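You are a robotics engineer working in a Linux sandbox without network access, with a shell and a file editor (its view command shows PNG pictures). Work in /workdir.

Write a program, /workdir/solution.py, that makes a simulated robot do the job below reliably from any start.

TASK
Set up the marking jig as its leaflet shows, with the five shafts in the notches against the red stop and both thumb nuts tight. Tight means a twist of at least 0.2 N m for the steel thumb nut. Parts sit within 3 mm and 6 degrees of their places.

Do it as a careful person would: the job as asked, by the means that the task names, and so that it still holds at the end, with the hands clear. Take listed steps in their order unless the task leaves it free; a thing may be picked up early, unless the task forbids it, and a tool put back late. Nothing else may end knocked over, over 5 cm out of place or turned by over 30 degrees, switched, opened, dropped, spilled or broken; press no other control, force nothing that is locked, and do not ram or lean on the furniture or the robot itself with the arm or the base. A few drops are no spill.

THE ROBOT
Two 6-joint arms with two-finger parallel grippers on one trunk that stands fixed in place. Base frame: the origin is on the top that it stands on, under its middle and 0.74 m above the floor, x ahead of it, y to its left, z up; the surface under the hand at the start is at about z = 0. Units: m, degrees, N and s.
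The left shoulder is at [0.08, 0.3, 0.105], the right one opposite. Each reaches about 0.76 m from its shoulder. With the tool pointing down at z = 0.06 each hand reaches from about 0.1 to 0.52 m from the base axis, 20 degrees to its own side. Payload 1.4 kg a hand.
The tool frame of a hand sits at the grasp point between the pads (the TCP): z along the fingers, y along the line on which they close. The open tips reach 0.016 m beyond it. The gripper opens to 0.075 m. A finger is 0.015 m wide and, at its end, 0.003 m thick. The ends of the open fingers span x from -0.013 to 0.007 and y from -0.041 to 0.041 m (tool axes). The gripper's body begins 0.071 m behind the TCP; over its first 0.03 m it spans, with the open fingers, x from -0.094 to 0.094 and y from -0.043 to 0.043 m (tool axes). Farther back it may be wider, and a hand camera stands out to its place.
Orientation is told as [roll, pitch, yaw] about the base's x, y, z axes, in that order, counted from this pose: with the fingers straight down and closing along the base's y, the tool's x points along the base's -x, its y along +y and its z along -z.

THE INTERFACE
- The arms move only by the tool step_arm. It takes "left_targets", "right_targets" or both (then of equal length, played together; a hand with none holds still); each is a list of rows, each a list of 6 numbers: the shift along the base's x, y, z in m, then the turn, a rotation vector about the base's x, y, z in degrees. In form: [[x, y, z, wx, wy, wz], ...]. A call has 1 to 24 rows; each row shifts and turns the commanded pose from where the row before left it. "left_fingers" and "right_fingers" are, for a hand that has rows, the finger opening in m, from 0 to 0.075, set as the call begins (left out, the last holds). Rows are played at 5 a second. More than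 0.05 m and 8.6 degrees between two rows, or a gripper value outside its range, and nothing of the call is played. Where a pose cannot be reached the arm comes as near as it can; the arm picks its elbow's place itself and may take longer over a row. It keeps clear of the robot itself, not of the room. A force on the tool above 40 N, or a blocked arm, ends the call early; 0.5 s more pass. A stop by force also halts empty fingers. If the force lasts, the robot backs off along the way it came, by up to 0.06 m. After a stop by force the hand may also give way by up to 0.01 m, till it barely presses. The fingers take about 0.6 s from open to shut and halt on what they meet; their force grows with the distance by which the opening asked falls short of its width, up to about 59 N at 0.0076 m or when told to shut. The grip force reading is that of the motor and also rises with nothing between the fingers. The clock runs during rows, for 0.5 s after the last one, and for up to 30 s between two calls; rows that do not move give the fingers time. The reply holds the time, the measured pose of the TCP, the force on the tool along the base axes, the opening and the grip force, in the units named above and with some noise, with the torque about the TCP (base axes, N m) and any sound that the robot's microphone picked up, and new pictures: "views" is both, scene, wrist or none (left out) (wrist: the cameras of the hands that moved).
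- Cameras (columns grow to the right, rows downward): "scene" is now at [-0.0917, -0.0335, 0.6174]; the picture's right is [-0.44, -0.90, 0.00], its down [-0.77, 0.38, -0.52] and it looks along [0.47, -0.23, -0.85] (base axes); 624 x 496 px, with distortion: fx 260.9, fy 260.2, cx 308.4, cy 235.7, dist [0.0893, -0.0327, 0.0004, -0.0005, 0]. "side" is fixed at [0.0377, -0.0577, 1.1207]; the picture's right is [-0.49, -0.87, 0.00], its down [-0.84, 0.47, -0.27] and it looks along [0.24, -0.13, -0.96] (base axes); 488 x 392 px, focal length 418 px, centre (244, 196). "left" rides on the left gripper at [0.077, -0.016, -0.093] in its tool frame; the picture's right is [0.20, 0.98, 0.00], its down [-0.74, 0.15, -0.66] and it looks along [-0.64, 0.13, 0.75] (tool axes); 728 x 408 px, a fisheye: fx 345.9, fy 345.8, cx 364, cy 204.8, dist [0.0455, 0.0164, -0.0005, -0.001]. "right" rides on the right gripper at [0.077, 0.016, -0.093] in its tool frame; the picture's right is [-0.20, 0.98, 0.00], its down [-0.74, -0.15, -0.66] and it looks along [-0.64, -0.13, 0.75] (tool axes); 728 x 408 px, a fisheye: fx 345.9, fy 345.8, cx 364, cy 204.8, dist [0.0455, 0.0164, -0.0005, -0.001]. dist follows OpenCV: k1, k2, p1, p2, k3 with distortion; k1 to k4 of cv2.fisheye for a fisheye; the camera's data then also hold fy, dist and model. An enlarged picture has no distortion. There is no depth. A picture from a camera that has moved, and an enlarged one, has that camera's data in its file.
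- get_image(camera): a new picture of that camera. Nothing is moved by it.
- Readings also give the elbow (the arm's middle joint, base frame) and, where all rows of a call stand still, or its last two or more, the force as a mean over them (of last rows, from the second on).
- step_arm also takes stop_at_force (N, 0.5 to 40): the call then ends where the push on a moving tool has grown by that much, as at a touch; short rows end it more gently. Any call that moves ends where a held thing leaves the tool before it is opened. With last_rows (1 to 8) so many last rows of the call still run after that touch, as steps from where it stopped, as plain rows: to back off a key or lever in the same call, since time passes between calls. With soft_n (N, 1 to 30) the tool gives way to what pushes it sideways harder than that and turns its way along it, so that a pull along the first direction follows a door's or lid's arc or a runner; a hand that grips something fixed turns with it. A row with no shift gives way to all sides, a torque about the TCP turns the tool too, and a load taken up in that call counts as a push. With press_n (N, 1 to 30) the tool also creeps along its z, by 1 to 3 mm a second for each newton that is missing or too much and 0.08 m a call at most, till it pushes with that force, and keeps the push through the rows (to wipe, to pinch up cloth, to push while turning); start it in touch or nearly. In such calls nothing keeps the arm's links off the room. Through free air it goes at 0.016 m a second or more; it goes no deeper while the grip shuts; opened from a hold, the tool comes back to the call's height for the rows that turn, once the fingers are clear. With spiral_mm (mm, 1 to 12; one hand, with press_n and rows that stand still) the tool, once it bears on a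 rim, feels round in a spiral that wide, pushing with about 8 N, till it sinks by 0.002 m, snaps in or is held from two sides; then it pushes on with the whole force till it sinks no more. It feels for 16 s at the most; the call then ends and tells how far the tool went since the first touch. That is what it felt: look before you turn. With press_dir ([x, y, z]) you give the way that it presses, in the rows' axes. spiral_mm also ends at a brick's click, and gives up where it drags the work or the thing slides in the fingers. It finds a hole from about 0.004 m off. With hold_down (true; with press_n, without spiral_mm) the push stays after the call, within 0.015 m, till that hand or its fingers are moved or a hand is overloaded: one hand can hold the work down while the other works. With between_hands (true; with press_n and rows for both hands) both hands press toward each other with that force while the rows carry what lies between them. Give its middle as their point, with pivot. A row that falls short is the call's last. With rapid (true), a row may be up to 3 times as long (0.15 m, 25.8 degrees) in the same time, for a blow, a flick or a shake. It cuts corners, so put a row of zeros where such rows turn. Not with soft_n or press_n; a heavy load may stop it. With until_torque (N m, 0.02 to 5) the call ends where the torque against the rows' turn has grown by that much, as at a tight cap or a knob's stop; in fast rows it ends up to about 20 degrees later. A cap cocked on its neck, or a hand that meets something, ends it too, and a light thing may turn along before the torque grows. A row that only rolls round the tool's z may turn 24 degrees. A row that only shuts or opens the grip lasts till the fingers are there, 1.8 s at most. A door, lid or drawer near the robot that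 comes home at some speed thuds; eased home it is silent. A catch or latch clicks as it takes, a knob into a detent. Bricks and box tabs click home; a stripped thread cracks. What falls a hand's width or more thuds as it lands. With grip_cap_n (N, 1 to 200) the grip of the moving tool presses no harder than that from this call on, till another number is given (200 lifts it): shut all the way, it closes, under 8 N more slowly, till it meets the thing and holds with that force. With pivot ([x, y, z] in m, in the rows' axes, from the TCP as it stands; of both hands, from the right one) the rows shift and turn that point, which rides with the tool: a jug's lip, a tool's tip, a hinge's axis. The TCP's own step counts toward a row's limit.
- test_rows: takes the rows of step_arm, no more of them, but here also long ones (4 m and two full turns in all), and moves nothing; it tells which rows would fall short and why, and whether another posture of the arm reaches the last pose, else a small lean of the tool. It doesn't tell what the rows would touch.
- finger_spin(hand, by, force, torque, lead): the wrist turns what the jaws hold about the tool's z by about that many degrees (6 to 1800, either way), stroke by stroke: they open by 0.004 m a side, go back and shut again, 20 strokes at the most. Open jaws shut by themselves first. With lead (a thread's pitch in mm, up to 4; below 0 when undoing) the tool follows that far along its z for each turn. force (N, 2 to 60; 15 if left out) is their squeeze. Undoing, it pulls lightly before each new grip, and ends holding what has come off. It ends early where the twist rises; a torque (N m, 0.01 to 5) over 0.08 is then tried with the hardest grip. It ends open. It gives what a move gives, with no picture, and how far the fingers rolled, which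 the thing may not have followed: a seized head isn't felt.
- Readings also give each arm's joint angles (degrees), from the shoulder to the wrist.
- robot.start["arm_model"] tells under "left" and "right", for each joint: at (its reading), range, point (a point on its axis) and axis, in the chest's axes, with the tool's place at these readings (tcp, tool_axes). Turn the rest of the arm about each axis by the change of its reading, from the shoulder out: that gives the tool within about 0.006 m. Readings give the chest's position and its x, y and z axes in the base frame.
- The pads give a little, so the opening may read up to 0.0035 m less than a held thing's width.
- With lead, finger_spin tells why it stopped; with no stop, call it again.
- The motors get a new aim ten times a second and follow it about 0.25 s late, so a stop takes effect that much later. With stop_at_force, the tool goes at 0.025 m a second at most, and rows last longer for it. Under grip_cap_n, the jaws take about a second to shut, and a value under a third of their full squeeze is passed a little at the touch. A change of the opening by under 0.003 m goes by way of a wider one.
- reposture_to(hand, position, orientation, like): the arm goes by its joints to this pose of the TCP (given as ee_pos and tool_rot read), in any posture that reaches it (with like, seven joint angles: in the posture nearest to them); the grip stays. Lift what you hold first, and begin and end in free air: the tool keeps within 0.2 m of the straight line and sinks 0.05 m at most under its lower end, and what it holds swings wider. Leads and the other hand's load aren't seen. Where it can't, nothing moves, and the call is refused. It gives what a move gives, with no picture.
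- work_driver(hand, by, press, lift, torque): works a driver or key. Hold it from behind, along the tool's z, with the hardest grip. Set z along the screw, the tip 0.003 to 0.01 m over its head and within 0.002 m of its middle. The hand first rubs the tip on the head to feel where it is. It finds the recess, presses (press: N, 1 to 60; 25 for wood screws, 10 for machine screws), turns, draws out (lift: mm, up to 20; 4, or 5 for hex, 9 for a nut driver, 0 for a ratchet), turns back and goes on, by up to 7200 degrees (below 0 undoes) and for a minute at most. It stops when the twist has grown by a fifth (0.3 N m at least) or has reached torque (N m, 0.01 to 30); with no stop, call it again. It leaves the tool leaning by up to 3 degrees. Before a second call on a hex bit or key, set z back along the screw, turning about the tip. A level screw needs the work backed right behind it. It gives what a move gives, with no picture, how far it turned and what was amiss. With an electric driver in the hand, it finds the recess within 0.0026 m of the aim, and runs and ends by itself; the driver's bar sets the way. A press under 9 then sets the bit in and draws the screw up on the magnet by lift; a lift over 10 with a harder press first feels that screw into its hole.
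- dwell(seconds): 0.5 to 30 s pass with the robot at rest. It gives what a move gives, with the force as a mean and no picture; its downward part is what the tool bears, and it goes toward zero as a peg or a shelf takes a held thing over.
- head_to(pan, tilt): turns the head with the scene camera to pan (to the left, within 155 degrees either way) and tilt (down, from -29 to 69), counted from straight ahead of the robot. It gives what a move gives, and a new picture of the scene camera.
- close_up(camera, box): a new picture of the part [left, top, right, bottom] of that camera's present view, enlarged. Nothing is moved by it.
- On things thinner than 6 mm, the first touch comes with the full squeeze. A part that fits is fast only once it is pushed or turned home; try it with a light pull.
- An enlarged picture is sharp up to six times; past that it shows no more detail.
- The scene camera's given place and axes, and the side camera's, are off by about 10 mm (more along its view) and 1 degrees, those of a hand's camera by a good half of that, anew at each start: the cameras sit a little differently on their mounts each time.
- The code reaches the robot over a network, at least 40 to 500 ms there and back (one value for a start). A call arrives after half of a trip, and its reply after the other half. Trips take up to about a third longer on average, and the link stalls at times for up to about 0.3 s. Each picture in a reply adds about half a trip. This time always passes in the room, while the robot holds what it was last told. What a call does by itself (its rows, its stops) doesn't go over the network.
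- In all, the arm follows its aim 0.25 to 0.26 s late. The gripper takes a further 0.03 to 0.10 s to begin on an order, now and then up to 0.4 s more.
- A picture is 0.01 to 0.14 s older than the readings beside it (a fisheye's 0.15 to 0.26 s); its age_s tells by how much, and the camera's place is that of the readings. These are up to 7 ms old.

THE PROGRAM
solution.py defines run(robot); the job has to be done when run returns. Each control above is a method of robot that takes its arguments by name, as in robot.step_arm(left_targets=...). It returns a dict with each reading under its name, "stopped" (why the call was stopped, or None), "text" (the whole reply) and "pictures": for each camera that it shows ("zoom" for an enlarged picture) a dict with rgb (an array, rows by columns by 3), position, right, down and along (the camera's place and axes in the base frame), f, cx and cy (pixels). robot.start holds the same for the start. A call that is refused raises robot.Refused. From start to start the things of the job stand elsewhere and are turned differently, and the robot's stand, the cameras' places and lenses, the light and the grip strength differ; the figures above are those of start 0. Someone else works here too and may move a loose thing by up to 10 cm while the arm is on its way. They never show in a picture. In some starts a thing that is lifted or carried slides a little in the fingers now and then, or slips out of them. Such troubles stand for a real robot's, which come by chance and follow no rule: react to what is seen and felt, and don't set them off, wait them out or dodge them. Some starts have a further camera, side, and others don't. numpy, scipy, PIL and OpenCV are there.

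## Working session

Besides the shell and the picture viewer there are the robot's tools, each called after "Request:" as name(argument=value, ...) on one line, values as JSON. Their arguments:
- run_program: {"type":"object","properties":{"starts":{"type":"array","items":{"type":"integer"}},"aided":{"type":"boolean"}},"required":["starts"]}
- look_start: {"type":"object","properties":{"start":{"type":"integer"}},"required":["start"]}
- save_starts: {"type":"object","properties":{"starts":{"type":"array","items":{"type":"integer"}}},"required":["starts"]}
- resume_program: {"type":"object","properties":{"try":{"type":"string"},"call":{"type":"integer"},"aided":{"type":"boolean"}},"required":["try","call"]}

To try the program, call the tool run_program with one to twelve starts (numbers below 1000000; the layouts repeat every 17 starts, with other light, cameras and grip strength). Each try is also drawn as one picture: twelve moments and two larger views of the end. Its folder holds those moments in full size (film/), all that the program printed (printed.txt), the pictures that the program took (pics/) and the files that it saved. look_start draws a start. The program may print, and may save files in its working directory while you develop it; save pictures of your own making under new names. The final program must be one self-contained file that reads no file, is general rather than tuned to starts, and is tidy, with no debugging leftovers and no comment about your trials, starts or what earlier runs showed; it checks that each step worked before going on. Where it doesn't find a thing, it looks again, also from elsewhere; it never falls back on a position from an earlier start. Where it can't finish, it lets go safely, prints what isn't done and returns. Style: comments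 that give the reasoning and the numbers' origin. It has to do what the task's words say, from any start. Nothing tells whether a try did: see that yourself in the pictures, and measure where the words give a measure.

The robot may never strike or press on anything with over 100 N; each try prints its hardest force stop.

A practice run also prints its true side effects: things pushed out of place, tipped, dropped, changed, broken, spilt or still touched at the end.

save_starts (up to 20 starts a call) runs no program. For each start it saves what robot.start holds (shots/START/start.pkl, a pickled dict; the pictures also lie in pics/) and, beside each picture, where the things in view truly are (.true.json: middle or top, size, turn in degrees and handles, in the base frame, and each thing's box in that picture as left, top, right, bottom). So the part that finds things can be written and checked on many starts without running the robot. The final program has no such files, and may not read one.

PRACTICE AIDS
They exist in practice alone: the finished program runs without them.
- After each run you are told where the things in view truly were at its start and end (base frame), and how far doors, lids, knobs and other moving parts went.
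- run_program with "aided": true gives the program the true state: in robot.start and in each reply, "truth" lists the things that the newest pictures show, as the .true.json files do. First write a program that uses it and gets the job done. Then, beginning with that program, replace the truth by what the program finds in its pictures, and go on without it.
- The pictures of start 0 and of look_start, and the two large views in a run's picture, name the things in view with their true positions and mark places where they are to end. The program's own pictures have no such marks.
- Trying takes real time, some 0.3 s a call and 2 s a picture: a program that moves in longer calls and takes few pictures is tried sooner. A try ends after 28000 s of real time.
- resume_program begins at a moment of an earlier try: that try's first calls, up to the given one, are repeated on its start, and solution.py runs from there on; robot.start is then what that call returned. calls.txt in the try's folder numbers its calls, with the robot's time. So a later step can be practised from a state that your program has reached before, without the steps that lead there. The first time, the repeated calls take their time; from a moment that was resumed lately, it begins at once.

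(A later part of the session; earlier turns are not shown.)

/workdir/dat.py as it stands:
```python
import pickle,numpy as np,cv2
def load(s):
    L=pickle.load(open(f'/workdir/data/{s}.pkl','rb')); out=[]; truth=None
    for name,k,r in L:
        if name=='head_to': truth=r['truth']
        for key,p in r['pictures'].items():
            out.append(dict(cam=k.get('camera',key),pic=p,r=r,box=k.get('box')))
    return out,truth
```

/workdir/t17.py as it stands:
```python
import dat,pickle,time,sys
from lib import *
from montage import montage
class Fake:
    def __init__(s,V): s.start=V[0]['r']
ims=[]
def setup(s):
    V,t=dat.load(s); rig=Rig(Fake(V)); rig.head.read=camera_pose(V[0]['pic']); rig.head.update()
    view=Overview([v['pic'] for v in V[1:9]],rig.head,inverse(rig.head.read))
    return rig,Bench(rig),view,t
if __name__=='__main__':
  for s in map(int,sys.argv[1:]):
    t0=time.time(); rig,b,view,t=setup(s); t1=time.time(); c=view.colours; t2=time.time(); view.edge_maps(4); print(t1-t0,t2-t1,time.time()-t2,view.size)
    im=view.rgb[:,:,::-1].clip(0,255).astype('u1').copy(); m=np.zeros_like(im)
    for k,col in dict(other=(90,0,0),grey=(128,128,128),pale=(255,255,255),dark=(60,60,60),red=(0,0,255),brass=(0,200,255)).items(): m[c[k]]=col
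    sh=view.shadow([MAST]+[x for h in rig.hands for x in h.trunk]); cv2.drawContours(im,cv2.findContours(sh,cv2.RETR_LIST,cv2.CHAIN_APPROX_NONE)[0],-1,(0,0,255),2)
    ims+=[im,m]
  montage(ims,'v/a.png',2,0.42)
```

```bash
cd /workdir; cat src/h_bench.py
```

```text
# ---------------------------------------------------------------------------
# The bench: what lies on it, and where there is room.
# ---------------------------------------------------------------------------

def disc(radius):
    return cv2.getStructuringElement(cv2.MORPH_ELLIPSE, (2 * radius + 1,) * 2)


class Terrain:
    """The heights over the bench in mm, one cell to the mm; 255 stands for a wall."""
    CORNER, SIZE = np.array([-0.25, -0.95]), np.array([1050, 1750])

    def __init__(self, solids, ground=None):
        self.maps = {0: np.zeros(self.SIZE, np.uint8) if ground is None else ground.copy()}
        for solid in solids:
            for planes, corners in zip(solid.shape.planes, solid.shape.corners):
                self.paint(planes @ inverse(solid.T), *self.cells(apply(solid.T, corners)))

    def cells(self, points):
        return [((points[..., k] - self.CORNER[k]) / MM + 0.5).clip(0, self.SIZE[k] - 1).astype(np.int32)
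                for k in (0, 1)]

    def paint(self, planes, i, j):
        window = np.s_[i.min():i.max() + 1, j.min():j.max() + 1]
        x, y = (index * MM + corner for index, corner in zip(np.ogrid[window], self.CORNER))
        top, bottom = np.inf, -np.inf
        for a, b, c, d in np.unique(planes, axis=0):
            z = -(a * x + b * y + d) / (c if abs(c) > 1e-9 else 1e-9)
            top, bottom = (np.minimum(top, z), bottom) if c > -1e-9 else (top, np.maximum(bottom, z))
        height = np.where(top > bottom, np.rint(top / MM), 0).clip(0, 255).astype(np.uint8)
        self.maps[0][window] = np.maximum(self.maps[0][window], height)

    def room(self, points, margin=0):
        """How high points are over all that lies within margin (mm) of them; a margin below 0 forgives."""
        if margin not in self.maps:
            self.maps[margin] = (cv2.dilate if margin > 0 else cv2.erode)(self.maps[0], disc(abs(margin)))
        heights = self.maps[margin][tuple(self.cells(points))]
        return np.where(heights == 255, -1, points[..., 2] - heights * MM)

    def bears(self, shape, T):
        """Whether a thing can rest at T: what it touches has to lie all around under its middle."""
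        points = apply(T, shape.skin(4 * MM))
        touching = (points[self.room(points, 2) < 2.5 * MM, :2] - T[:2, 3]) / MM
        if not len(touching):
            return False
        return cv2.pointPolygonTest(cv2.convexHull(touching.astype(np.float32)), (0, 0), True) > -4


class Kind(NamedTuple):
    count: int
    colour: str
    turn: int             # degrees about the vertical after which its outline is the same again
    attitudes: tuple      # the ways it may lie: turns about its x and y in degrees, and what they cost


UPRIGHT = ((0, 0, 0),)
KINDS = {    # in the order of the search: large things first, since small ones may lie on them
    "plate": Kind(1, "dark", 180, UPRIGHT),
    "board": Kind(1, "pale", 180, UPRIGHT),
    "rack": Kind(1, "pale", 180, UPRIGHT),
    "leaflet": Kind(2, "pale", 360, UPRIGHT),
    "bar": Kind(1, "brass", 180, UPRIGHT),
    "stop": Kind(1, "red", 180, ((0, 0, 0), (90, 0, 0.03))),
    "rail": Kind(2, "steel", 180, ((0, 0, 0), (90, 0, 0.03), (-90, 0, 0.03))),
    "shaft": Kind(5, "steel", 180, ((0, 90, 0), (0, 78, 0.04), (0, 102, 0.04))),
    "sleeve": Kind(2, "brass", 180, ((0, 0, 0), (0, 90, 0.02))),
    "nut": Kind(2, "steel", 360, ((0, 0, 0), (0, 180, 0), (0, 28, 0.05), (0, 56, 0.02), (0, 90, 0.02),
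                                 (0, 122, 0.05), (0, 150, 0.05))),
    "dowel": Kind(2, "steel", 180, ((0, 0, 0), (0, 90, 0.02))),
}
FIXTURES = ("plate", "board", "rack", "leaflet")
RODS = ("shaft", "sleeve", "nut", "dowel")
SOCKETS = {    # where things are kept: 10 mm deep in holes, over pegs, in the rack's notches
    **{("plate", kind): [seat.T for seat in SEATS if seat.kind == kind] for kind in KINDS},
    ("board", "dowel"): [pose(np.array([x, y, 21]) * MM) for x, y in BOARD_HOLES],
    ("board", "nut"): [pose(np.array([x, y, 23.5]) * MM) for x, y in BOARD_HOLES + [(0, -28), (0, 28)]],
    ("board", "sleeve"): [pose(np.array([x, y, 29.5]) * MM) for x, y in BOARD_HOLES + [(0, -28), (0, 28)]],
    ("rack", "shaft"): [pose(np.array([x, 0, 20]) * MM) @ turned(0, np.pi / 2) for x in NOTCHES],
}
MAST = Solid(SHAPES["mast"], pose())


@functools.cache
def attitudes(kind):
    """The costs and poses in which kind may lie on the bench. From one to the next, its ends move by 4 mm."""
    found, turn_range = [], KINDS[kind].turn * DEG
    for roll, pitch, cost in KINDS[kind].attitudes:
        attitude = turned(1, pitch * DEG) @ turned(0, roll * DEG)
        corners = apply(attitude, SHAPES[kind].hull)
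        attitude[2, 3] = 0 if kind in FIXTURES else -corners[:, 2].min()
        count = int(turn_range * np.linalg.norm(corners[:, :2], axis=1).max() / (4 * MM))
        headings = np.linspace(0, turn_range, count, endpoint=False)
        if kind in RODS and pitch % 180 == 0:
            headings = [0]
        elif kind == "leaflet":    # it faces its reader
            headings = headings[np.cos(headings) > 0.97]
        found += [(cost, turned(2, heading) @ attitude) for heading in headings]
    return found


class Bench:
    def __init__(self, rig):
        self.rig, self.belief = rig, rig.belief
        self.things = []
        self.mistakes = []    # what a near look did not bear out
        self.clutter = np.zeros(Terrain.SIZE, np.uint8)    # the heights of all that has no model

    def all(self, *kinds):
        return [thing for thing in self.things if thing.kind in kinds]

    @property
    def plate(self):
        if not self.all("plate"):
            raise Trouble("the plate is not in sight")
        return self.all("plate")[0]

    @property
    def robot(self):
        return [MAST] + [solid for hand in self.rig.hands for solid in hand.trunk + hand.solids]

    def but(self, *bodies):
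        """All that can hide something, but for these."""
        robot = [solid for hand in self.rig.hands for solid in hand.solids + hand.trunk[1:]]
        return [thing for thing in self.things if thing not in bodies] + robot

    def terrain(self, *without):
        standing = [thing for thing in self.things if thing not in without and thing.parent not in self.rig.hands]
        return Terrain(standing + [MAST] + [hand.trunk[1] for hand in self.rig.hands], self.clutter)

    def add(self, body, doubt):
        self.things.append(body)
        self.belief.enrol(body, doubt)

    def remove(self, body):
        self.things.remove(body)
        self.belief.drop(body)

    def sight(self, view, body, need=0.6, jump=None):
        """Looks for body near its place. If the picture bears it out, the belief learns from that.

        With jump, a covariance, it may also have slipped or been moved. In a wide search some
        pose always fits by chance, the more so for a small thing, so it has to fit much better.
        """
        doubt, others = self.belief.between(body, view.carrier), self.but(body)
        seen = view.locate(body.shape, body.T, doubt, others)
        if jump is not None and seen.support < 0.85:
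            far = view.locate(body.shape, body.T, doubt + jump, others)
            if far.support > max(seen.support + 0.1 + 2 / (far.count + 1), 0.55):
                self.belief.rehang(body, body.parent, jump)
                seen, doubt = far, doubt + jump
        if seen.support >= need:
            self.belief.learn(body, view.carrier, twist_to(body.T, seen.T), doubt, seen.doubt)
        return seen

    def orient(self, view, target):
        """Fixes a hand's camera by what it sees of the bench. False if that is not as it should be.

        One thing alone may fit in a wrong pose, so all are first sought as one rigid scene.
        """
        hand = view.carrier
        near = [thing for thing in self.things if thing is not hand.held and thing.kind != "leaflet"
                and np.linalg.norm(thing.at - hand.T[:3, 3]) < 0.2 + thing.shape.reach]
        votes = {thing: view.samples(thing.shape, thing.T, self.but(thing))[3].sum() for thing in near}
        near = sorted((thing for thing in near if votes[thing] > 6), key=votes.get, reverse=True)
        if sum(votes[thing] for thing in near if thing is not target or thing.kind == "plate") < 25:
            return True
        scenery, largest = view.scenery(near, self.but()), near[0]
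        for share in (0, 0.1, 1):    # of its first doubt, which the arm gets back if the scene is not found
            self.belief.loosen(hand, share * np.diag(hand.SIGMAS ** 2))
            doubt = self.belief.between(largest, hand) + spread(1.2, 0.3)
            seen = view.locate(scenery, largest.T, doubt, [], keep=6)
            fit = view.score(view.edge_maps(3), *view.samples(scenery, seen.T, [])[1:3])
            if DEBUG: DEBUG('orient', share, fit, seen, twist_to(largest.T, seen.T), near)
            if fit > 0.5 and seen.surprise < 3.8 + share:
                self.belief.learn(largest, hand, twist_to(largest.T, seen.T), doubt, seen.doubt)
                for thing in near[:3]:
                    if thing is not target and votes[thing] > 12:
                        self.sight(view, thing, 0.62)
                return True
        return False

    def sketches(self, view, kind, strange):
        """Slides drawings of kind over the pixels of its colour. Returns scores, costs and poses."""
        shape, spec, maps = SHAPES[kind], KINDS[kind], view.edge_maps(4)
        coloured = cv2.dilate(view.colours[spec.colour].astype(np.uint8), disc(4))
        coloured &= 1 - cv2.erode(view.shadow(self.all(kind) + self.robot), disc(8))
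        if kind != "leaflet":    # a small thing can lean against the foot of a wall or a leaflet
            coloured &= 1 - cv2.erode(view.colours["vast"] | view.shadow(self.all("leaflet")), np.ones((81, 81)))
        # Other things lie on a fixture, and the sides of steel mirror the bench.
        filled = coloured | view.colours["other"] & (kind in FIXTURES) | ~view.covered & (kind == "leaflet")
        pixels = np.argwhere(coloured[::4, ::4])[:, ::-1] * 4
        patches = pixels // 228 @ [1, 1000]    # within 16 cm a drawing hardly changes
        found = []
        for patch, (cost, attitude) in itertools.product(np.unique(patches), attitudes(kind)):
            spots = pixels[patches == patch]
            middle = spots.mean(0, keepdims=True)
            T = pose(view.ground(middle, attitude[2, 3])[0], attitude[:3, :3])
            core = view.project(apply(T, shape.core))[0] - middle
            spots = spots[view.read(filled, spots + core[:, None]).mean(0) > (0.8 if kind in FIXTURES else 0.5)]
            if len(spots):
                _, drawing, normals = view.ballot(shape, T, [], 60)
                if not len(drawing):
                    continue
                scores = view.score(maps, drawing + (spots - middle)[:, None], normals) - cost
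                # Print is full of edges too, but has no bare bench around it.
                corners = cv2.convexHull((drawing - middle).astype(np.float32))[:, 0]
                scores -= 0.4 * view.read(strange, spots + (corners + 14 * unit(corners))[:, None]).mean(0)
                best = np.argsort(-scores)[:12]
                found += zip(scores[best], itertools.repeat(cost), view.ground(spots[best], T[2, 3]),
                             itertools.repeat(T[:3, :3]))
        return [(cost, pose(*where)) for _, cost, *where in sorted(found, key=lambda sketch: -sketch[0])[:3000]]

    def guesses(self, view, kind, terrain, strange):
        """Distinct poses in which a thing of this kind may lie, each with its cost and its covariance."""
        taken, guesses, apart = [], [], (25 if kind in FIXTURES else 9) * MM
        for cost, T in self.sketches(view, kind, strange):
            near = [other for other in taken if np.linalg.norm(other[:3, 3] - T[:3, 3]) < apart]
            if len(near) > 2 or any(np.trace(other[:3, :3].T @ T[:3, :3]) > 2.97 for other in near):
                continue
            taken.append(T)
            for rested in [T] if kind in FIXTURES else self.rests(view, kind, T, terrain):
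                if cost > 0.03:    # it leans on something
                    doubt = spread((50, 50, 4), 8)
                else:
                    doubt = spread((50, 50, 1 if rested[2, 3] > T[2, 3] else 0.5),
                                   (3, 3, 5) if kind in RODS else (0.4, 0.4, 3))
                guesses.append((cost, rested, doubt))
                if kind == "plate":
                    guesses.append((cost, rested @ turned(2, np.pi), doubt))
            if len(taken) >= (6 if kind in FIXTURES else 12) * KINDS[kind].count:
                break
        for holder in self.things:
            for T in SOCKETS.get((holder.kind, kind), []):
                guesses.append((-0.12 if kind == "dowel" else -0.03, holder.T @ T, spread((1.5, 1, 0.5), 1)))
        return guesses

    def rests(self, view, kind, T, terrain):
        """The poses on the line of sight to T at which a thing comes to lie on what is there already."""
        rise = (view.T[:3, 3] - T[:3, 3]) / (view.T[2, 3] - T[2, 3])
        poses = shifted(np.tile(T, (45, 1, 1)), np.arange(45)[:, None] * MM * rise)
        free = terrain.room(apply(poses, SHAPES[kind].skin(4 * MM)), -2).min(1) > -0.5 * MM
        return poses[free & np.r_[True, ~free[:-1]]]

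    def fit(self, view, kind, T, doubt):
        """The Sighting of a thing that an overview's drawing has put at T."""
        body = Body(kind, T)
        self.add(body, doubt)
        doubt, others = self.belief.between(body, view.carrier), self.but(body)
        self.remove(body)
        starts = [T]
        if kind in FIXTURES:    # it lies within 4 mm of that line of sight, but the camera's height is unsure
            sight = np.r_[unit(T[:3, 3] - view.T[:3, 3]), 0, 0, 0]
            across = (np.diag([1, 1, 1, 0, 0, 0]) - np.outer(sight, sight)) / (4 * MM) ** 2
            starts = view.search(body.shape, T, np.linalg.inv(np.linalg.inv(doubt) + across), others)[0]
        return max((view.refine(body.shape, start, T, doubt, others, 5) for start in starts),
                   key=lambda seen: seen.merit)

    def discover(self, view, kind):
        """Adds the things of this kind that are still unknown, as far as the overview shows them."""
        shape, terrain, known, fits = SHAPES[kind], self.terrain(), len(self.all(kind)), []
        strange = view.colours["other"] & ~self.explained(view, 3)
        for cost, T, doubt in self.guesses(view, kind, terrain, strange):
            seen = self.fit(view, kind, T, doubt)
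            covers = view.shadow([Solid(shape, seen.T)])
            if seen.support < 0.3 or kind != "leaflet" and view.covered[covers > 0].mean() < 0.9:
                continue
            # A look-alike within some other thing borrows known edges, or has more of that thing around it.
            fresh = view.score(view.edge_maps(4), *view.ballot(shape, seen.T, self.but(), 60)[1:])
            x, y, w, h = cv2.boundingRect(covers)
            window = np.s_[max(y - 9, 0):y + h + 9, max(x - 9, 0):x + w + 9]
            around = cv2.dilate(covers[window], disc(8)) > cv2.dilate(covers[window], disc(4))
            cost += 0.5 * strange[window][around].mean()
            cost += 0.15 * (1 - seen.count / len(view.samples(shape, seen.T, [])[0]))    # for what is hidden
            cost += 0.2 * sum(wrong.kind == kind and misfit(wrong, seen.T) < 7 * MM for wrong in self.mistakes)
            if kind not in FIXTURES and not terrain.bears(shape, seen.T):
                cost += 0.15
            fits.append(((seen.merit + fresh) / 2 - cost, seen, T, doubt, covers > 0))
        for score, seen, T, doubt, covers in sorted(fits, key=lambda fit: -fit[0]):
            twin = view.shadow(self.all(kind))[covers].mean() > 0.35
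            if DEBUG and not twin: DEBUG('found', kind, score, seen)
            if score > 0.45 and not twin and len(self.all(kind)) < KINDS[kind].count:
                body = Body(kind, T)
                self.add(body, doubt)
                before = self.belief.between(body, view.carrier)
                seen = view.refine(shape, seen.T, T, before, self.but(body), 2)
                self.belief.learn(body, view.carrier, twist_to(T, seen.T), before, seen.doubt)
                view.erase(*view.samples(shape, body.T, self.but(body))[1:3])
        if known < len(self.all(kind)) < KINDS[kind].count:    # those just found may have crowded out the rest
            self.discover(view, kind)

    def explained(self, view, rim):
        """The pixels within rim of a known thing, or within 20 mm of the robot, which is known less well."""
        robot = cv2.dilate(view.shadow(self.robot), np.ones((57, 57)))
        return (cv2.dilate(view.shadow(self.things), disc(rim)) | robot) > 0

    def survey(self, view, kinds=KINDS):
        """Checks what is known against an overview, and seeks in it what is missing."""
        for kind in kinds:
            gone = []
            for thing in self.all(kind):
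                if not thing.parent:    # what sits in the jig is half hidden; that is checked from near
                    seen = self.sight(view, thing, 0.5, spread((6, 6, 0.3), (0.2, 0.2, 3)))
                    if seen.support < 0.45 and seen.count > 12:
                        gone.append(thing)
                        self.remove(thing)
            riders = [thing for thing in self.things if thing.parent in gone]
            self.things = [thing for thing in self.things if thing not in riders]
            if len(self.all(kind)) < KINDS[kind].count:
                self.discover(view, kind)
            for rider in riders:
                if self.all(kind):
                    rider.parent = self.all(kind)[0]
                    self.things.append(rider)
                else:
                    self.belief.drop(rider)

    def chart(self, view):
        """Maps all that is not bench and has no model, as high as it could be and still look like this."""
        other = cv2.dilate(view.colours["other"].astype(np.uint8), disc(3)) | ~view.covered
        strange = (view.colours["other"] & ~self.explained(view, 6)).astype(np.uint8)
        strange = cv2.morphologyEx(strange, cv2.MORPH_OPEN, disc(3))
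        cells = np.moveaxis(np.indices((*Terrain.SIZE // 5, 1)), 0, -1)[:, :, 0]
        points = (5 * cells + [2, 2, 0]) * MM + [*Terrain.CORNER, 0]
        heights, standing = np.zeros(cells.shape[:2], np.uint8), None
        for z in range(0, 260, 10):
            pixels = view.project(points + z * MM * Z)[0]
            if z <= 20:    # the sides of a low steel thing do not show, only its top
                heights[view.read(strange, pixels) > 0] = 35
            standing = view.read(strange, pixels) if z == 0 else standing & view.read(other, pixels)
            heights[standing > 0] = min(max(z + 10, 35), 255)
        self.clutter = cv2.dilate(np.kron(heights, np.ones((5, 5), np.uint8)), disc(4))
DEBUG = None
```

```bash
cd /workdir; cat src/i_plan.py src/j_move.py
```

```text
# ---------------------------------------------------------------------------
# Planning: which hand takes a part, how, and whether it has to be put down on
# the way, to turn it over or to pass it to the other hand.
# ---------------------------------------------------------------------------

class Grip(NamedTuple):
    width: float     # mm
    spots: list      # the point of the part (x, z) that is held, the point of the pad (x, z) on it, the cost

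    @property
    def opening(self):
        return (self.width + 2 * GAP) * MM


DEEP, TIP = (-1, 8), (1, 12)
GRIPS = {
    "dowel": Grip(8, [((0, 10), DEEP, 0), ((0, 12), TIP, 0.4), ((0, 10), (1, 13.5), 1)]),
    "sleeve": Grip(18, [((0, 7), DEEP, 0), ((0, 5), (-1, 9.5), 0.1), ((0, 7), TIP, 0.5)]),
    "nut": Grip(26, [((0, 4), (0, 9), 0), ((0, 3), (0, 11.5), 0.3), ((0, 2), (3, 11.5), 0.5),
                     ((0, 2), (-2, 12), 0.5)]),
    "shaft": Grip(12, [((0, along), (1, depth), (along / 30) ** 2 + 0.2 * (depth - 11.5))
                       for along in (0, 12, 24, 36) for depth in (11.5, 13)]),
    # A long part that is held off its middle tries to turn in the pads.
    "stop": Grip(15, [((along, 3), DEEP, (along / 25) ** 2) for along in (0, -15, 15, -30, 30)]),
    "rail": Grip(16, [((along, height), DEEP, (along / 25) ** 2 + 0.1 * (height + 0.5))
                      for along in (0, -16, 16, -32, 32) for height in (-0.5, 2.5)]),
    "bar": Grip(20, [((along, height), (1, 11.5), (along / 25) ** 2 + 0.3 * height)
                     for along in (0, -15, 15, -30, 30) for height in (0, 2)]),
}
GAP = 5    # mm between a pad and the part, as the fingers come and go


@functools.cache
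def holds(kind):
    """The tool's poses in a part's frame, their costs, and the turns that leave the part as it is."""
    poses, costs = [], []
    for angle, ((x, z), (u, w), cost) in itertools.product(np.arange(-180, 180, 7.5), GRIPS[kind].spots):
        poses.append(pose((x * MM, 0, z * MM)) @ turned(1, angle * DEG) @ DOWN @ pose((-u * MM, 0, -w * MM)))
        costs.append(cost)
    turns = turned(2, np.arange(0, 360, 15 if kind in RODS else 180) * DEG)
    if kind not in ("nut", "rail"):
        turns = np.concatenate([turns, turns @ turned(0, np.pi)])
    return np.array(poses), np.array(costs), turns


@functools.cache
def hand_points(opening):
    return np.vstack([fingers_shape(opening).skin(5 * MM), SHAPES["palm"].skin(16 * MM),
                      SHAPES["camera"].skin(16 * MM)])


def levelled(kind, T):
    """A rod is the same after any turn about its axis: this turns its y level."""
    return T @ turned(2, np.arctan2(T[2, 1], T[2, 0])) if kind in RODS else T


class Leg(NamedTuple):
    cost: float
    hand: Hand
    part: Body
    grip: np.ndarray      # the tool's pose in the part's frame
    goal: np.ndarray      # the part's pose when it is let go
    topple: np.ndarray    # how it then moves by itself on the bench; None if the goal is its seat


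def sweeps(costs):
    """From the costs at each heading (the last axis but one), those of the best clockwise strokes
    that begin there, and their angles. The shorter a stroke, the more of them it takes."""
    worst = np.maximum.accumulate([np.roll(costs, steps, -2) for steps in range(13)])
    totals = np.array([worst[steps] + 6 / steps for steps in range(1, 13)])
    return totals.min(0), 15 * DEG * (totals.argmin(0) + 1)


class Planner:
    LEG = 2.0    # what one more leg costs, where a lean of 40 degrees costs 1

    def __init__(self, bench, part):
        self.bench, self.part, self.kind, self.hands = bench, part, part.kind, bench.rig.hands
        self.terrain = bench.terrain(part)

    def rate(self, hand, tools, rise):
        """The cost of each pose of the tool; it must be reached from rise above."""
        costs, width = np.full(len(tools), np.inf), GRIPS[self.kind].width
        # The fingers come straight down, so they must close nearly level.
        some = np.flatnonzero((tools[:, 2, 2] < -np.cos(46 * DEG)) & (np.abs(tools[:, 2, 1]) < np.sin(18 * DEG)))
        q = hand.posture(tools[some])
        leeway = np.minimum(hand.leeway(tools[some]), hand.leeway(shifted(tools[some], rise * Z))).min(1)
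        costs[some] = ((np.arccos(-tools[some, 2, 2].clip(-1, 1)) / (40 * DEG)) ** 2 + 8 * tools[some, 2, 1] ** 2
                       + 0.6 * np.maximum(1 - leeway / (8 * DEG), 0) ** 2 + 0.05 * q[:, 5] ** 2)
        costs[some[leeway < 0]] = np.inf
        corners = np.vstack([fingers_shape(width).hull, SHAPES["palm"].hull, SHAPES["camera"].hull])
        some = np.flatnonzero(costs < np.inf)
        costs[some[self.terrain.room(apply(tools[some], corners), 2).min(1) < 0.9 * MM]] = np.inf
        some = np.flatnonzero(costs < np.inf)
        points = apply(tools[some], hand_points(width + 2 * GAP))
        for margin, cost in ((12, 0.2), (6, 0.8), (2, np.inf)):
            tight = self.terrain.room(points, margin).min(1) < 0.9 * MM
            some, points = some[tight], points[tight]
            costs[some] += cost
        return costs

    def fits(self, hand, tool):
        """Whether a pose of the tool that has changed a little since it was planned will still do."""
        points = apply(tool, hand_points(GRIPS[self.kind].width + GAP))
        return hand.leeway(tool).min() > -3 * DEG and self.terrain.room(points, -1).min() > -MM

    def table(self, T, rise):
        """The tool's poses on a part at T, by heading and hold, and their costs for each hand."""
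        poses, _, turns = holds(self.kind)
        tools = levelled(self.kind, T) @ turns[:, None] @ poses
        return tools, np.array([self.rate(hand, tools.reshape(-1, 4, 4), rise).reshape(tools.shape[:2])
                                for hand in self.hands])

    def options(self, T, rise, turning=False):
        """For each hand and hold, the least cost of holding the part at T, and the tool's pose for that."""
        tools, costs = self.table(T, rise)
        if turning:
            costs = sweeps(costs)[0]
        return costs.min(1), tools[costs.argmin(1), np.arange(tools.shape[1])]

    def stroke(self, T):
        """The hand, its grip and the angle for turning a nut at T."""
        tools, costs = self.table(T, 0)
        costs, angles = sweeps(costs + holds(self.kind)[1])
        best = np.unravel_index(costs.argmin(), costs.shape)
        if costs[best] == np.inf:
            raise Trouble("no hand can turn the nut")
        return self.hands[best[0]], inverse(T) @ tools[best[1:]], angles[best]

    def spots(self):
        """Free places on the bench: two for both hands and two for each."""
        free = cv2.distanceTransform((self.bench.terrain().maps[0] == 0).astype(np.uint8), cv2.DIST_L2, 5)
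        spots = np.array([(x, y, 0) for x in np.arange(0.1, 0.5, 0.01) for y in np.arange(-0.55, 0.5, 0.01)])
        radii = np.array([np.linalg.norm(spots - hand.arm.base, axis=1) for hand in self.hands])
        awkward = np.maximum(np.abs(radii - 0.33) - 0.1, 0)
        room = np.minimum(free[tuple(self.terrain.cells(spots))] * MM, 0.07)
        chosen = []
        for merit in (room - awkward.max(0), room - awkward[0], room - awkward[1]) * 2:
            for spot in chosen:
                merit = np.where(np.linalg.norm(spots - spot, axis=1) < 0.06, -1, merit)
            chosen.append(spots[merit.argmax()])
        return chosen

    def stations(self):
        """Poses in which the part may be let go on the bench, each with that in which it ends."""
        shape, found = self.part.shape, []
        for spot, (tilt, ends) in itertools.product(self.spots(), RESTS.get(self.kind, [(0, 0)])):
            round_ = self.kind in RODS and tilt % 180 == 0
            for heading in [0] if round_ else range(0, 360 if self.kind == "nut" else 180, 30):
                pair = [turned(2, heading * DEG) @ turned(1, angle * DEG) for angle in (tilt, ends)]
                pair = [shifted(T, spot - apply(T, shape.hull)[:, 2].min() * Z) for T in pair]
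                if self.terrain.room(apply(pair[0], shape.skin(6 * MM)), 12).min() > -MM:
                    found.append(pair)
        return found

    def picks(self):
        return self.options(self.part.T, 25 * MM)

    def arrival(self, seat):
        return self.options(self.bench.plate.T @ seat.T, (seat.travel + 8) * MM, seat.kind == "nut")

    def leg(self, drops, onward, topples):
        """The best first leg to one of drops, from where it costs onward to the end."""
        totals = self.picks[0] + holds(self.kind)[1] + np.array([costs for costs, _ in drops]) + onward[:, None, None]
        drop, side, hold = np.unravel_index(totals.argmin(), totals.shape)
        grip = inverse(self.part.T) @ self.picks[1][side, hold]
        goal = drops[drop][1][side, hold] @ inverse(grip)
        return Leg(totals.min(), self.hands[side], self.part, grip, goal, topples[drop])

    def direct(self, seat):
        return self.leg([self.arrival(seat)], np.zeros(1), [None])

    def roundabout(self, seat=None):
        """The first leg of the cheapest way over up to three stations; with no seat, of the way to any."""
        if self.picks[0].min() == np.inf or not self.stations:
            return Leg(np.inf, None, self.part, None, None, None)
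        drops = [self.options(T, 15 * MM) for T, _ in self.stations]
        onward = np.zeros(len(drops))
        if seat:
            again = np.array([drop[0] if np.allclose(T, ends) else self.options(ends, 25 * MM)[0]
                              for drop, (T, ends) in zip(drops, self.stations)]) + holds(self.kind)[1] + self.LEG
            between = np.array([(again + costs).min((1, 2)) for costs, _ in drops]).T
            onward = (again + self.arrival(seat)[0]).min((1, 2))
            for _ in range(2):
                onward = np.minimum(onward, (between + onward).min(1))
        return self.leg(drops, onward, [ends @ inverse(T) for T, ends in self.stations])

    def aside(self, hand):
        """The leg that puts down what hand holds, however it has come to lie in the fingers."""
        grip, legs = inverse(self.part.local), []
        for T, ends in self.stations:
            goals = T @ holds(self.kind)[2]
            costs = self.rate(hand, goals @ grip, 15 * MM)
            legs.append(Leg(costs.min(), hand, self.part, grip, goals[costs.argmin()], ends @ inverse(T)))
        # Failing all else, it goes down as it hangs.
        spot = min(self.spots(), key=lambda spot: abs(np.linalg.norm(spot - hand.arm.base) - 0.33))
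        tool = shifted(turned(2, np.arctan2(*(spot - hand.arm.base)[1::-1])) @ DOWN, spot)
        depth = max(-apply(tool @ self.part.local, self.part.shape.hull)[:, 2].min(), 18 * MM)
        legs.append(Leg(1e3, hand, self.part, grip, shifted(tool, depth * Z) @ self.part.local, np.eye(4)))
        return min(legs, key=lambda leg: leg.cost)


# The tilts at which a rod may be let go, and at which it then ends. A nut's centre of mass lies 2.5 mm
# off its middle, toward the head: it rights itself from 32 degrees and stays on its rim from 73 to 118.
RESTS = {"dowel": [(0, 0), (90, 90)], "sleeve": [(0, 0), (90, 90)], "shaft": [(90, 90)],
         "nut": [(0, 0), (18, 0), (104, 90), (180, 180)]}


# ---------------------------------------------------------------------------
# Getting about. One arm works at a time; the other is folded up out of the
# head's view.
# ---------------------------------------------------------------------------

FOLDED = np.array([0, -54, 102, 22, 0, 0]) * DEG
DRAWN_IN = np.array([0, -20, 110, 60, 0, 0]) * DEG    # the hand near its shoulder, a quarter of a metre up


def raised(hand, T, rise):
    """The posture with the tool rise over T. Higher up, the wrist's range makes it lean outward."""
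    out = unit((T[:3, 3] - hand.arm.base) * [1, 1, 0])
    for lean in np.arange(0, 80, 2) * DEG:
        leaning = twisted(T, np.r_[rise * Z - 0.03 * lean * out, lean * np.cross(out, Z)])
        if hand.leeway(leaning)[:4].min() > -2 * DEG:
            break
    return hand.aim(leaning).clip(LOWEST - 3 * DEG, HIGHEST + [0, 0, 0, 3 * DEG, 0, DEG])


def plumb(hand, T, low, high):
    """The postures on the way from low over T to high over it."""
    return [raised(hand, T, rise) for rise in np.linspace(low, high, int(abs(high - low) / 0.025) + 2)]


class Pilot:
    def __init__(self, bench):
        self.bench, self.rig = bench, bench.rig

    @staticmethod
    def outline(hand):
        """Points all over the hand and what it holds, in the tool's frame."""
        points = hand_points(10 * int(hand.width / MM / 10 + 1))
        return np.vstack([points, apply(hand.held.local, hand.held.shape.skin(6 * MM))]) if hand.held else points

    def clear(self, hand, path, terrain):
        """Whether the hand stays off all things on this path. Till it has seen the bench it keeps farther off."""
        doubt = hand.motion(hand.T[:3, 3])[:3]
        margin = 12 if np.trace(doubt @ self.rig.belief.P @ doubt.T) < (12 * MM) ** 2 else 25
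        postures = np.vstack([np.linspace(a, b, int(np.abs(b - a).max() / (2 * DEG)) + 2)
                              for a, b in itertools.pairwise(path)])
        tools = hand.stand @ hand.arm.tool(postures + hand.errors[:6])
        return terrain.room(apply(tools, self.outline(hand)), margin).min() > margin * MM

    def climb(self, hand, T, height):
        """How far the tool must rise from T for its lowest point to be at height."""
        return max(height - apply(T, self.outline(hand))[:, 2].min(), 0)

    def travel(self, hand, T, rise, opening=None):
        """Up, across at the lowest height that is clear, and down to rise over T."""
        self.fold(*[other for other in self.rig.hands if other is not hand])
        if self.folded(hand):
            hand.play(hand.rows([DRAWN_IN]), opening)
        terrain = self.bench.terrain()
        for height in np.arange(0.04, 0.2, 0.02):
            up = plumb(hand, hand.T, 0, self.climb(hand, hand.T, height))
            down = plumb(hand, T, max(self.climb(hand, T, height), rise), rise)
            if self.clear(hand, [up[-1], down[0]], terrain):
                break
        else:
            up += [np.r_[q[0], DRAWN_IN[1:5], q[5]] for q in (up[-1], down[0])]
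        hand.play(hand.rows(up[1:] + down) + [STILL], opening)

    @staticmethod
    def folded(hand):
        return np.abs(hand.q - FOLDED)[1:].max() < 12 * DEG

    def fold(self, *hands):
        rows, terrain = {}, self.bench.terrain()
        for hand in hands:
            if not self.folded(hand):
                for height in np.arange(0.06, 0.2, 0.02):
                    up = plumb(hand, hand.T, 0, self.climb(hand, hand.T, height))
                    inward = [np.r_[up[-1][0], DRAWN_IN[1:5], up[-1][5]], DRAWN_IN]
                    if self.clear(hand, up[-1:] + inward, terrain):
                        break
                rows[hand] = hand.rows(up[1:] + inward + [FOLDED])
        if rows:
            self.rig.play(rows)
```

```bash
cd /workdir; cat src/k_job.py
```

```text
# ---------------------------------------------------------------------------
# The job.
# ---------------------------------------------------------------------------

def ends(kind, T):
    """The corners of a part at T; of a rod, which may turn about its axis, the two ends of that."""
    return apply(T, SHAPES[kind].hull * ([0, 0, 1] if kind in RODS else 1))


def nearest(part, T):
    """Of all poses in which part would be the same as at T, the one nearest to its own."""
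    return max(T @ holds(part.kind)[2], key=lambda same: np.sum(same[:3, :3] * part.T[:3, :3]))


def misfit(part, T):
    """How far the part's ends are from where they are at T."""
    return np.linalg.norm(ends(part.kind, part.T) - ends(part.kind, nearest(part, T)), axis=1).max()


class Job:
    ATTEMPTS = 12    # for one seat; passing a part on or turning it over takes up to four

    def __init__(self, robot):
        self.rig = Rig(robot)
        self.belief, self.bench = self.rig.belief, Bench(self.rig)
        self.pilot = Pilot(self.bench)

    # -- looking --

    def begin(self):
        self.pilot.fold(*self.rig.hands)
        for hand in self.rig.hands:
            if not hand.calibrate():
                raise Trouble("a hand camera does not see its fingers")
        self.survey()

    def survey(self):
        self.pilot.fold(*self.rig.hands)
        view = self.rig.head.overview(0)
        self.bench.survey(view)
        self.bench.chart(view)

    def look(self, hand, target=None, drift=None, jump=None):
        """One picture by the hand's camera. Whether it shows target, give or take drift or jump."""
        view = hand.view()
        if hand.held:
            self.feel(hand)
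            self.belief.loosen(hand.held, spread((0.3, 0.05, 0.5), (0.2, 1, 0.2)))
            slip = spread((3.5, 0.3, 4), (1, 8, 1), hand.T[:3, :3])    # in the plane of the pads
            self.bench.sight(view, hand.held, 0.45, slip)
        if not self.bench.orient(view, target):
            raise Trouble("the things under the hand are not as they were")
        if target:
            self.belief.rehang(target, target.parent, drift)
            return self.bench.sight(view, target, 0.45, jump).support >= 0.45
        return True

    def look_at_jig(self, hand):
        if not self.look(hand, self.bench.plate, spread(0.3, 0.1), spread((6, 6, 0.5), (0.2, 0.2, 3))):
            raise Trouble("the plate is not where it was")

    def look_at(self, hand, part):
        if not self.look(hand, part, spread((1.2, 1.2, 0.3), 1), spread((8, 8, 1.5), (4, 4, 10))):
            self.bench.mistakes.append(Body(part.kind, part.T))
            self.bench.remove(part)
            raise Trouble(f"the {part.kind} is not where it was")

    def feel(self, hand):
        """The pads give by up to 3.5 mm."""
        if not -4.5 < hand.width / MM - GRIPS[hand.held.kind].width < 2.5:
            raise Trouble(f"the fingers are {hand.width / MM:.0f} mm apart on the {hand.held.kind}")

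    # -- taking and setting down --

    def approach(self, hand, part, grip):
        """Brings the open hand to 25 mm over its grip, with a look from afar and one from there."""
        self.pilot.travel(hand, part.T @ grip, 0.08, GRIPS[part.kind].opening)
        self.look_at(hand, part)
        hand.play(hand.rows([raised(hand, part.T @ grip, 25 * MM)]) + [STILL])
        self.look_at(hand, part)

    def grasp(self, hand, part, grip):
        hand.settle(part.T @ grip, 1.5 * MM)
        hand.grip(0)
        self.belief.rehang(part, hand, spread((0.3, 1.2, 0.3), (1.5, 1, 1), hand.T[:3, :3]))
        hand.held = part
        self.feel(hand)

    def pick(self, hand, part, grip):
        hand.settle(shifted(part.T @ grip, 25 * MM * Z), 3 * MM)
        self.grasp(hand, part, grip)
        hand.settle(shifted(hand.T, 25 * MM * Z), 4 * MM)
        hand.forget(1, 1.5 * hand.SLACK)
        self.look(hand)

    def hover(self, hand, local):
        """Brings the held part to this pose in the plate's frame.

        Friction leaves it about 1 mm off, by chance, so it takes tries.
        """
        part = hand.held
        for tolerance in (None, 2, None, 0.8, 0.8, 1, 1, 1.3, 1.3, 1.6):
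            goal = self.bench.plate.T @ local
            off = (ends(part.kind, part.T) - ends(part.kind, goal)) * [1, 1, 0.4]
            if tolerance is None:
                self.look_at_jig(hand)
            elif np.linalg.norm(off, axis=1).max() > tolerance * MM:
                hand.slide(goal @ inverse(part.local))

    @staticmethod
    def lower(hand, depth):
        hand.slide(shifted(hand.T, -depth * Z), 0.25)

    @staticmethod
    def press(hand, force, **options):
        hand.play([STILL] * 4, press_n=force, press_dir=[0, 0, -1], **options)

    def bring(self, hand, local, rise):
        """Carries the held part to rise over a pose in the plate's frame."""
        part, plate = hand.held, self.bench.plate
        self.pilot.travel(hand, plate.T @ local @ inverse(part.local), rise + 0.035)
        self.hover(hand, shifted(local, rise * Z))
        if not Planner(self.bench, part).fits(hand, plate.T @ local @ inverse(part.local)):
            raise Trouble(f"the {part.kind} has shifted too far in the fingers")

    def insert(self, hand, local, travel):
        """Sets the held part into its holes or onto its pins."""
        part, plate = hand.held, self.bench.plate

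        def height():
            return (inverse(plate.T) @ part.T)[2, 3] - local[2, 3]

        self.bring(hand, local, travel + 4 * MM)
        for _ in range(3):
            self.lower(hand, min(height() + 2 * MM, 13 * MM))
            for options in ({"force": 6}, {"force": 10, "spiral_mm": 4}):
                if height() > travel - 4 * MM:
                    self.press(hand, **options)
            if height() < travel - 4 * MM:
                if height() > 2 * MM:
                    self.lower(hand, height())
                for force in (5, 14):
                    self.press(hand, force)
                    hand.forget(1, 2 * hand.SLACK)    # the push bends the arm
                    self.look_at_jig(hand)
                    if height() < 2.5 * MM:
                        return
            hand.settle(shifted(hand.T, (travel + 8 * MM - height()) * Z), 3 * MM)
            self.hover(hand, shifted(local, (travel + 4 * MM) * Z))
        raise Trouble(f"the {part.kind} does not go home")

    def lay(self, hand, local):
        """Lays the held shaft into its notches. It meets the stop just before, since friction in
        the notches would hold it against the soft arm."""
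        toward = self.bench.plate.T[:3, 1]
        self.bring(hand, shifted(local, -3 * MM * Y), 6 * MM)
        hand.slide(shifted(hand.T, 7 * MM * toward - 3 * MM * Z), 0.15)
        hand.slide(shifted(hand.T, MM * toward - 6 * MM * Z), 0.15)

    def let_go(self, hand, parent):
        part, hand.held = hand.held, None
        self.belief.rehang(part, parent, spread(0.7, 1))
        hand.grip(GRIPS[part.kind].opening)
        hand.forget(1, 1.5 * hand.SLACK)
        hand.play(hand.rows(plumb(hand, hand.T, 0, 35 * MM)[1:], 0.6) + [STILL])

    def set_down(self, leg):
        hand, part = leg.hand, leg.part
        self.pilot.travel(hand, leg.goal @ inverse(part.local), 0.05)
        self.look(hand)
        hand.settle(shifted(leg.goal, 8 * MM * Z) @ inverse(part.local), MM)
        self.lower(hand, 10 * MM)
        self.let_go(hand, None)
        part.T = leg.topple @ nearest(part, leg.goal)
        self.look_at(hand, part)

    def confirm(self, hand, part, seat):
        """Whether a look shows the part in its seat. There it can only be a little off, or too high."""
        plate = self.bench.plate
        part.parent, part.T = plate, nearest(part, plate.T @ seat.T)
        self.belief.enrol(part, spread(0.1, 0.1))
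        drift = spread((0.5, 2 if part.kind == "shaft" else 0.5, 2), 0.7, plate.T[:3, :3])
        seen = self.look(hand, part, drift, spread(3, 4))
        if seen and misfit(part, plate.T @ seat.T) < (1.5 if part.kind == "shaft" else 2.5) * MM:
            part.seat = seat
            return
        self.belief.rehang(part, None, spread(1, 1))
        if not seen:
            self.bench.remove(part)
            raise Trouble(f"the {part.kind} is not in its seat")

    # -- the thumb nuts --

    def swing(self, hand, seat, angle, pace, **options):
        """Turns the tool about the seat's stud; below 0 is clockwise."""
        stud = self.bench.plate.T @ seat.T
        count = int(abs(angle) / (6.5 * DEG)) + 1
        tools = stud @ turned(2, np.linspace(0, angle, count + 1)[1:]) @ inverse(stud) @ hand.T
        return hand.play(hand.rows([hand.aim(T) for T in tools], pace) + [STILL], **options)

    def start_nut(self, hand, local, seat):
        """Sets the held nut on the tip of its stud, and gives it as much of a turn as this grip allows."""
        nut, plate = hand.held, self.bench.plate
        self.bring(hand, local, (seat.travel + 4) * MM)
        tools = plate.T @ local @ holds("nut")[2] @ inverse(nut.local)
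        planner = Planner(self.bench, nut)
        steps = len(list(itertools.takewhile(lambda T: planner.fits(hand, T), tools[:-13:-1])))
        self.lower(hand, 7 * MM)
        self.press(hand, 3)
        self.look_at_jig(hand)
        self.swing(hand, seat, -15 * DEG * steps, 1, press_n=3, press_dir=[0, 0, -1], until_torque=0.3)
        self.look_at_jig(hand)

    def tighten(self, nut, seat):
        plate = self.bench.plate
        hand, grip, angle = Planner(self.bench, nut).stroke(nut.T)
        self.approach(hand, nut, grip)
        hand.settle(shifted(nut.T @ grip, 25 * MM * Z), 3 * MM)
        heading = nut.T
        for _ in range(int(3200 * DEG / angle)):
            start = pose(nut.at, heading[:3, :3])
            hand.settle(start @ grip, 1.5 * MM)
            hand.grip(0)
            reply = self.swing(hand, seat, -angle, 1, until_torque=0.3)
            hand.grip(GRIPS["nut"].opening)
            turned_by = turn_vector((hand.T @ inverse(start @ grip))[:3, :3])
            self.swing(hand, seat, np.linalg.norm(turned_by), 1)
            self.look(hand, nut, spread((0.2, 0.2, 1), 0.3), spread(2, 4))
            if reply["stopped"]:
                self.stops = getattr(self, 'stops', 0) + 1
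                if self.stops % 2 == 0:
                    break
        hand.play(hand.rows(plumb(hand, hand.T, 0, 35 * MM)[1:], 0.6) + [STILL])

    # -- the order of things --

    def plan(self, seat):
        planners = [Planner(self.bench, part) for part in self.bench.all(seat.kind) if not part.seat]
        if not planners:
            raise Trouble(f"no {seat.kind} is in sight")
        legs = [planner.direct(seat) for planner in planners]
        if min(leg.cost for leg in legs) > 4:
            legs += [planner.roundabout(seat) for planner in planners]
        leg = min(legs, key=lambda leg: leg.cost)
        if leg.cost == np.inf:
            raise Trouble(f"no hand can get at a {seat.kind}")
        return leg

    def carry_out(self, leg, seat):
        hand, part, plate = leg.hand, leg.part, self.bench.plate
        local = inverse(plate.T) @ leg.goal
        self.approach(hand, part, leg.grip)
        if not Planner(self.bench, part).fits(hand, part.T @ leg.grip):
            return
        self.pick(hand, part, leg.grip)
        if leg.topple is not None:
            self.set_down(leg)
        elif part.kind == "nut":
            self.start_nut(hand, local, seat)
            self.let_go(hand, plate)
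            self.tighten(part, seat)
            self.confirm(hand, part, seat)
            part.seat = seat
        else:
            if part.kind == "shaft":
                self.lay(hand, local)
            else:
                self.insert(hand, local, seat.travel * MM)
            self.let_go(hand, plate)
            self.confirm(hand, part, seat)

    def recover(self):
        """Frees the hands and looks at everything anew."""
        for hand in self.rig.hands:
            if part := hand.held:
                try:
                    hand.slide(shifted(hand.T, 0.06 * Z), 0.5)
                    self.feel(hand)
                    self.set_down(Planner(self.bench, part).aside(hand))
                except Trouble:
                    if hand.held:
                        self.let_go(hand, None)
                        self.bench.remove(part)
        self.survey()

    def vacant(self):
        return [seat for seat in SEATS if all(part.seat != seat for part in self.bench.things)]

    def work(self):
        attempts, upset = collections.Counter(), False
        while self.vacant() and attempts[self.vacant()[0]] < self.ATTEMPTS:
            seat = self.vacant()[0]
            attempts[seat] += 1
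            try:
                if upset:
                    self.recover()
                upset = False
                self.carry_out(self.plan(seat), seat)
            except Trouble as trouble:
                print(trouble)
                upset = True
```

```bash
cd /workdir; ls runs | tail -8; ls runs/012_start0 | grep -v '^k0' | head -40; ls runs/012_start0/film; ls shots | head -30; cat t19.py; cat rp.py
```

```text
010_start0
011_start0
011_start12
011_start7
012_start0
012_start12
012_start4
012_start7
calls.txt
film
film.png
log.txt
pics
printed.txt
s0020.jpg
solution.py
state110.pkl
state133.pkl
state153.pkl
state20.pkl
state290.pkl
state429.pkl
state44.pkl
state66.pkl
state87.pkl
00_0s.png
01_48s.png
02_82s.png
03_104s.png
04_134s.png
05_187s.png
06_235s.png
07_330s.png
08_413s.png
09_511s.png
10_716s.png
11_784s.png
0
1
10
11
12
13
14
15
16
2
3
4
5
6
7
8
9
import dat,pickle,time,sys
from lib import *
from t17 import Fake
def bench(s):
    V,t=dat.load(s); rig=Rig(Fake(V)); b=Bench(rig); L,b.clutter=pickle.load(open(f'data/b{s}.pkl','rb'))
    for k,T in L: b.things.append(Body(k,T))
    return b
def tilt(T): return round(np.degrees(np.arccos(np.clip(abs(T[2,2]),0,1))))
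if __name__=='__main__':
  for s in map(int,sys.argv[1:]):
    b=bench(s); plate=b.plate; out=[]; t0=time.time()
    for seat in SEATS:
        T=plate.T@seat.T; P=[Planner(b,x) for x in b.all(seat.kind) if x.parent is None]; txt=seat.kind+':'
        for n in range(5):
            leg=min((p.direct(seat) for p in P),key=lambda l:l.cost)
            if leg.cost>4: leg=min([leg]+[p.roundabout(seat) for p in P],key=lambda l:l.cost)
            if leg.cost==np.inf: txt+=f' FAIL(pick {[round(p.picks[0].min(),1) for p in P]} seat {P[0].arrival(seat)[0].min():.1f})'; break
            txt+=f" {leg.hand.name[0]}{leg.cost:.1f}({tilt(leg.part.T@leg.grip)},{tilt(leg.goal@leg.grip)})"
            if leg.topple is None: break
            G=leg.goal; a=round(np.degrees(np.arccos(np.clip(G[2,2],-1,1)))); txt+=f'>{a}@{G[0,3]:.2f},{G[1,3]:.2f}'
            leg.part.T=leg.topple@G; P=[Planner(b,leg.part)]
        leg.part.parent=plate; leg.part.T=T
        if seat.kind=='nut':
            try: h,g,a=Planner(b,leg.part).stroke(T); txt+=f' S{h.name[0]}{tilt(T@g)}/{a/DEG:.0f}'
            except Trouble: txt+=' NOSTROKE'
        out.append(txt)
    print(s,round(time.time()-t0),' | '.join(out),flush=True)
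"""offline helpers: recorded pictures by call number"""
import json,glob,re,pickle,os
from lib import *
def pics(run):
    d=f'/workdir/runs/{run}'; zs=sorted(glob.glob(d+'/pics/*_zoom.png'),key=lambda f:int(f.split('/')[-1].split('_')[0]))
    calls=[int(l.split()[0]) for l in open(d+'/calls.txt') if 'close_up' in l]
    return dict(zip(calls[-len(zs):],zs))
def loadpic(f):
    j=json.load(open(f[:-4]+'.json')); j['rgb']=cv2.imread(f)[:,:,::-1].copy(); return j
def load(path,robot=None):
    class Q(pickle.Unpickler):
        def persistent_load(s,k): return SHAPES[k]
    job=Q(open(path,'rb')).load(); job.rig.robot=robot; return job
def state(run,n):
    ns=[int(f.split('state')[-1][:-4]) for f in glob.glob(f'/workdir/runs/{run}/state*.pkl')]
    return load(f'/workdir/runs/{run}/state{max(k for k in ns if k<=n)}.pkl')
def width(run,n):
    w=None
    for l in open(f'/workdir/runs/{run}/log.txt'):
        m=re.match(r'\[(\d+) .* w([\d.]+)',l)
        if m and int(m[1])<=n: w=float(m[2])*MM
    return w
def at(job,run,n,side):
    h=job.rig.hands[side]; p=loadpic(pics(run)[n]); h.width=width(run,n)
    h.arrive(camera_pose(p)@inverse(h.nominal)); return h,View(p,h,h.mount)
```

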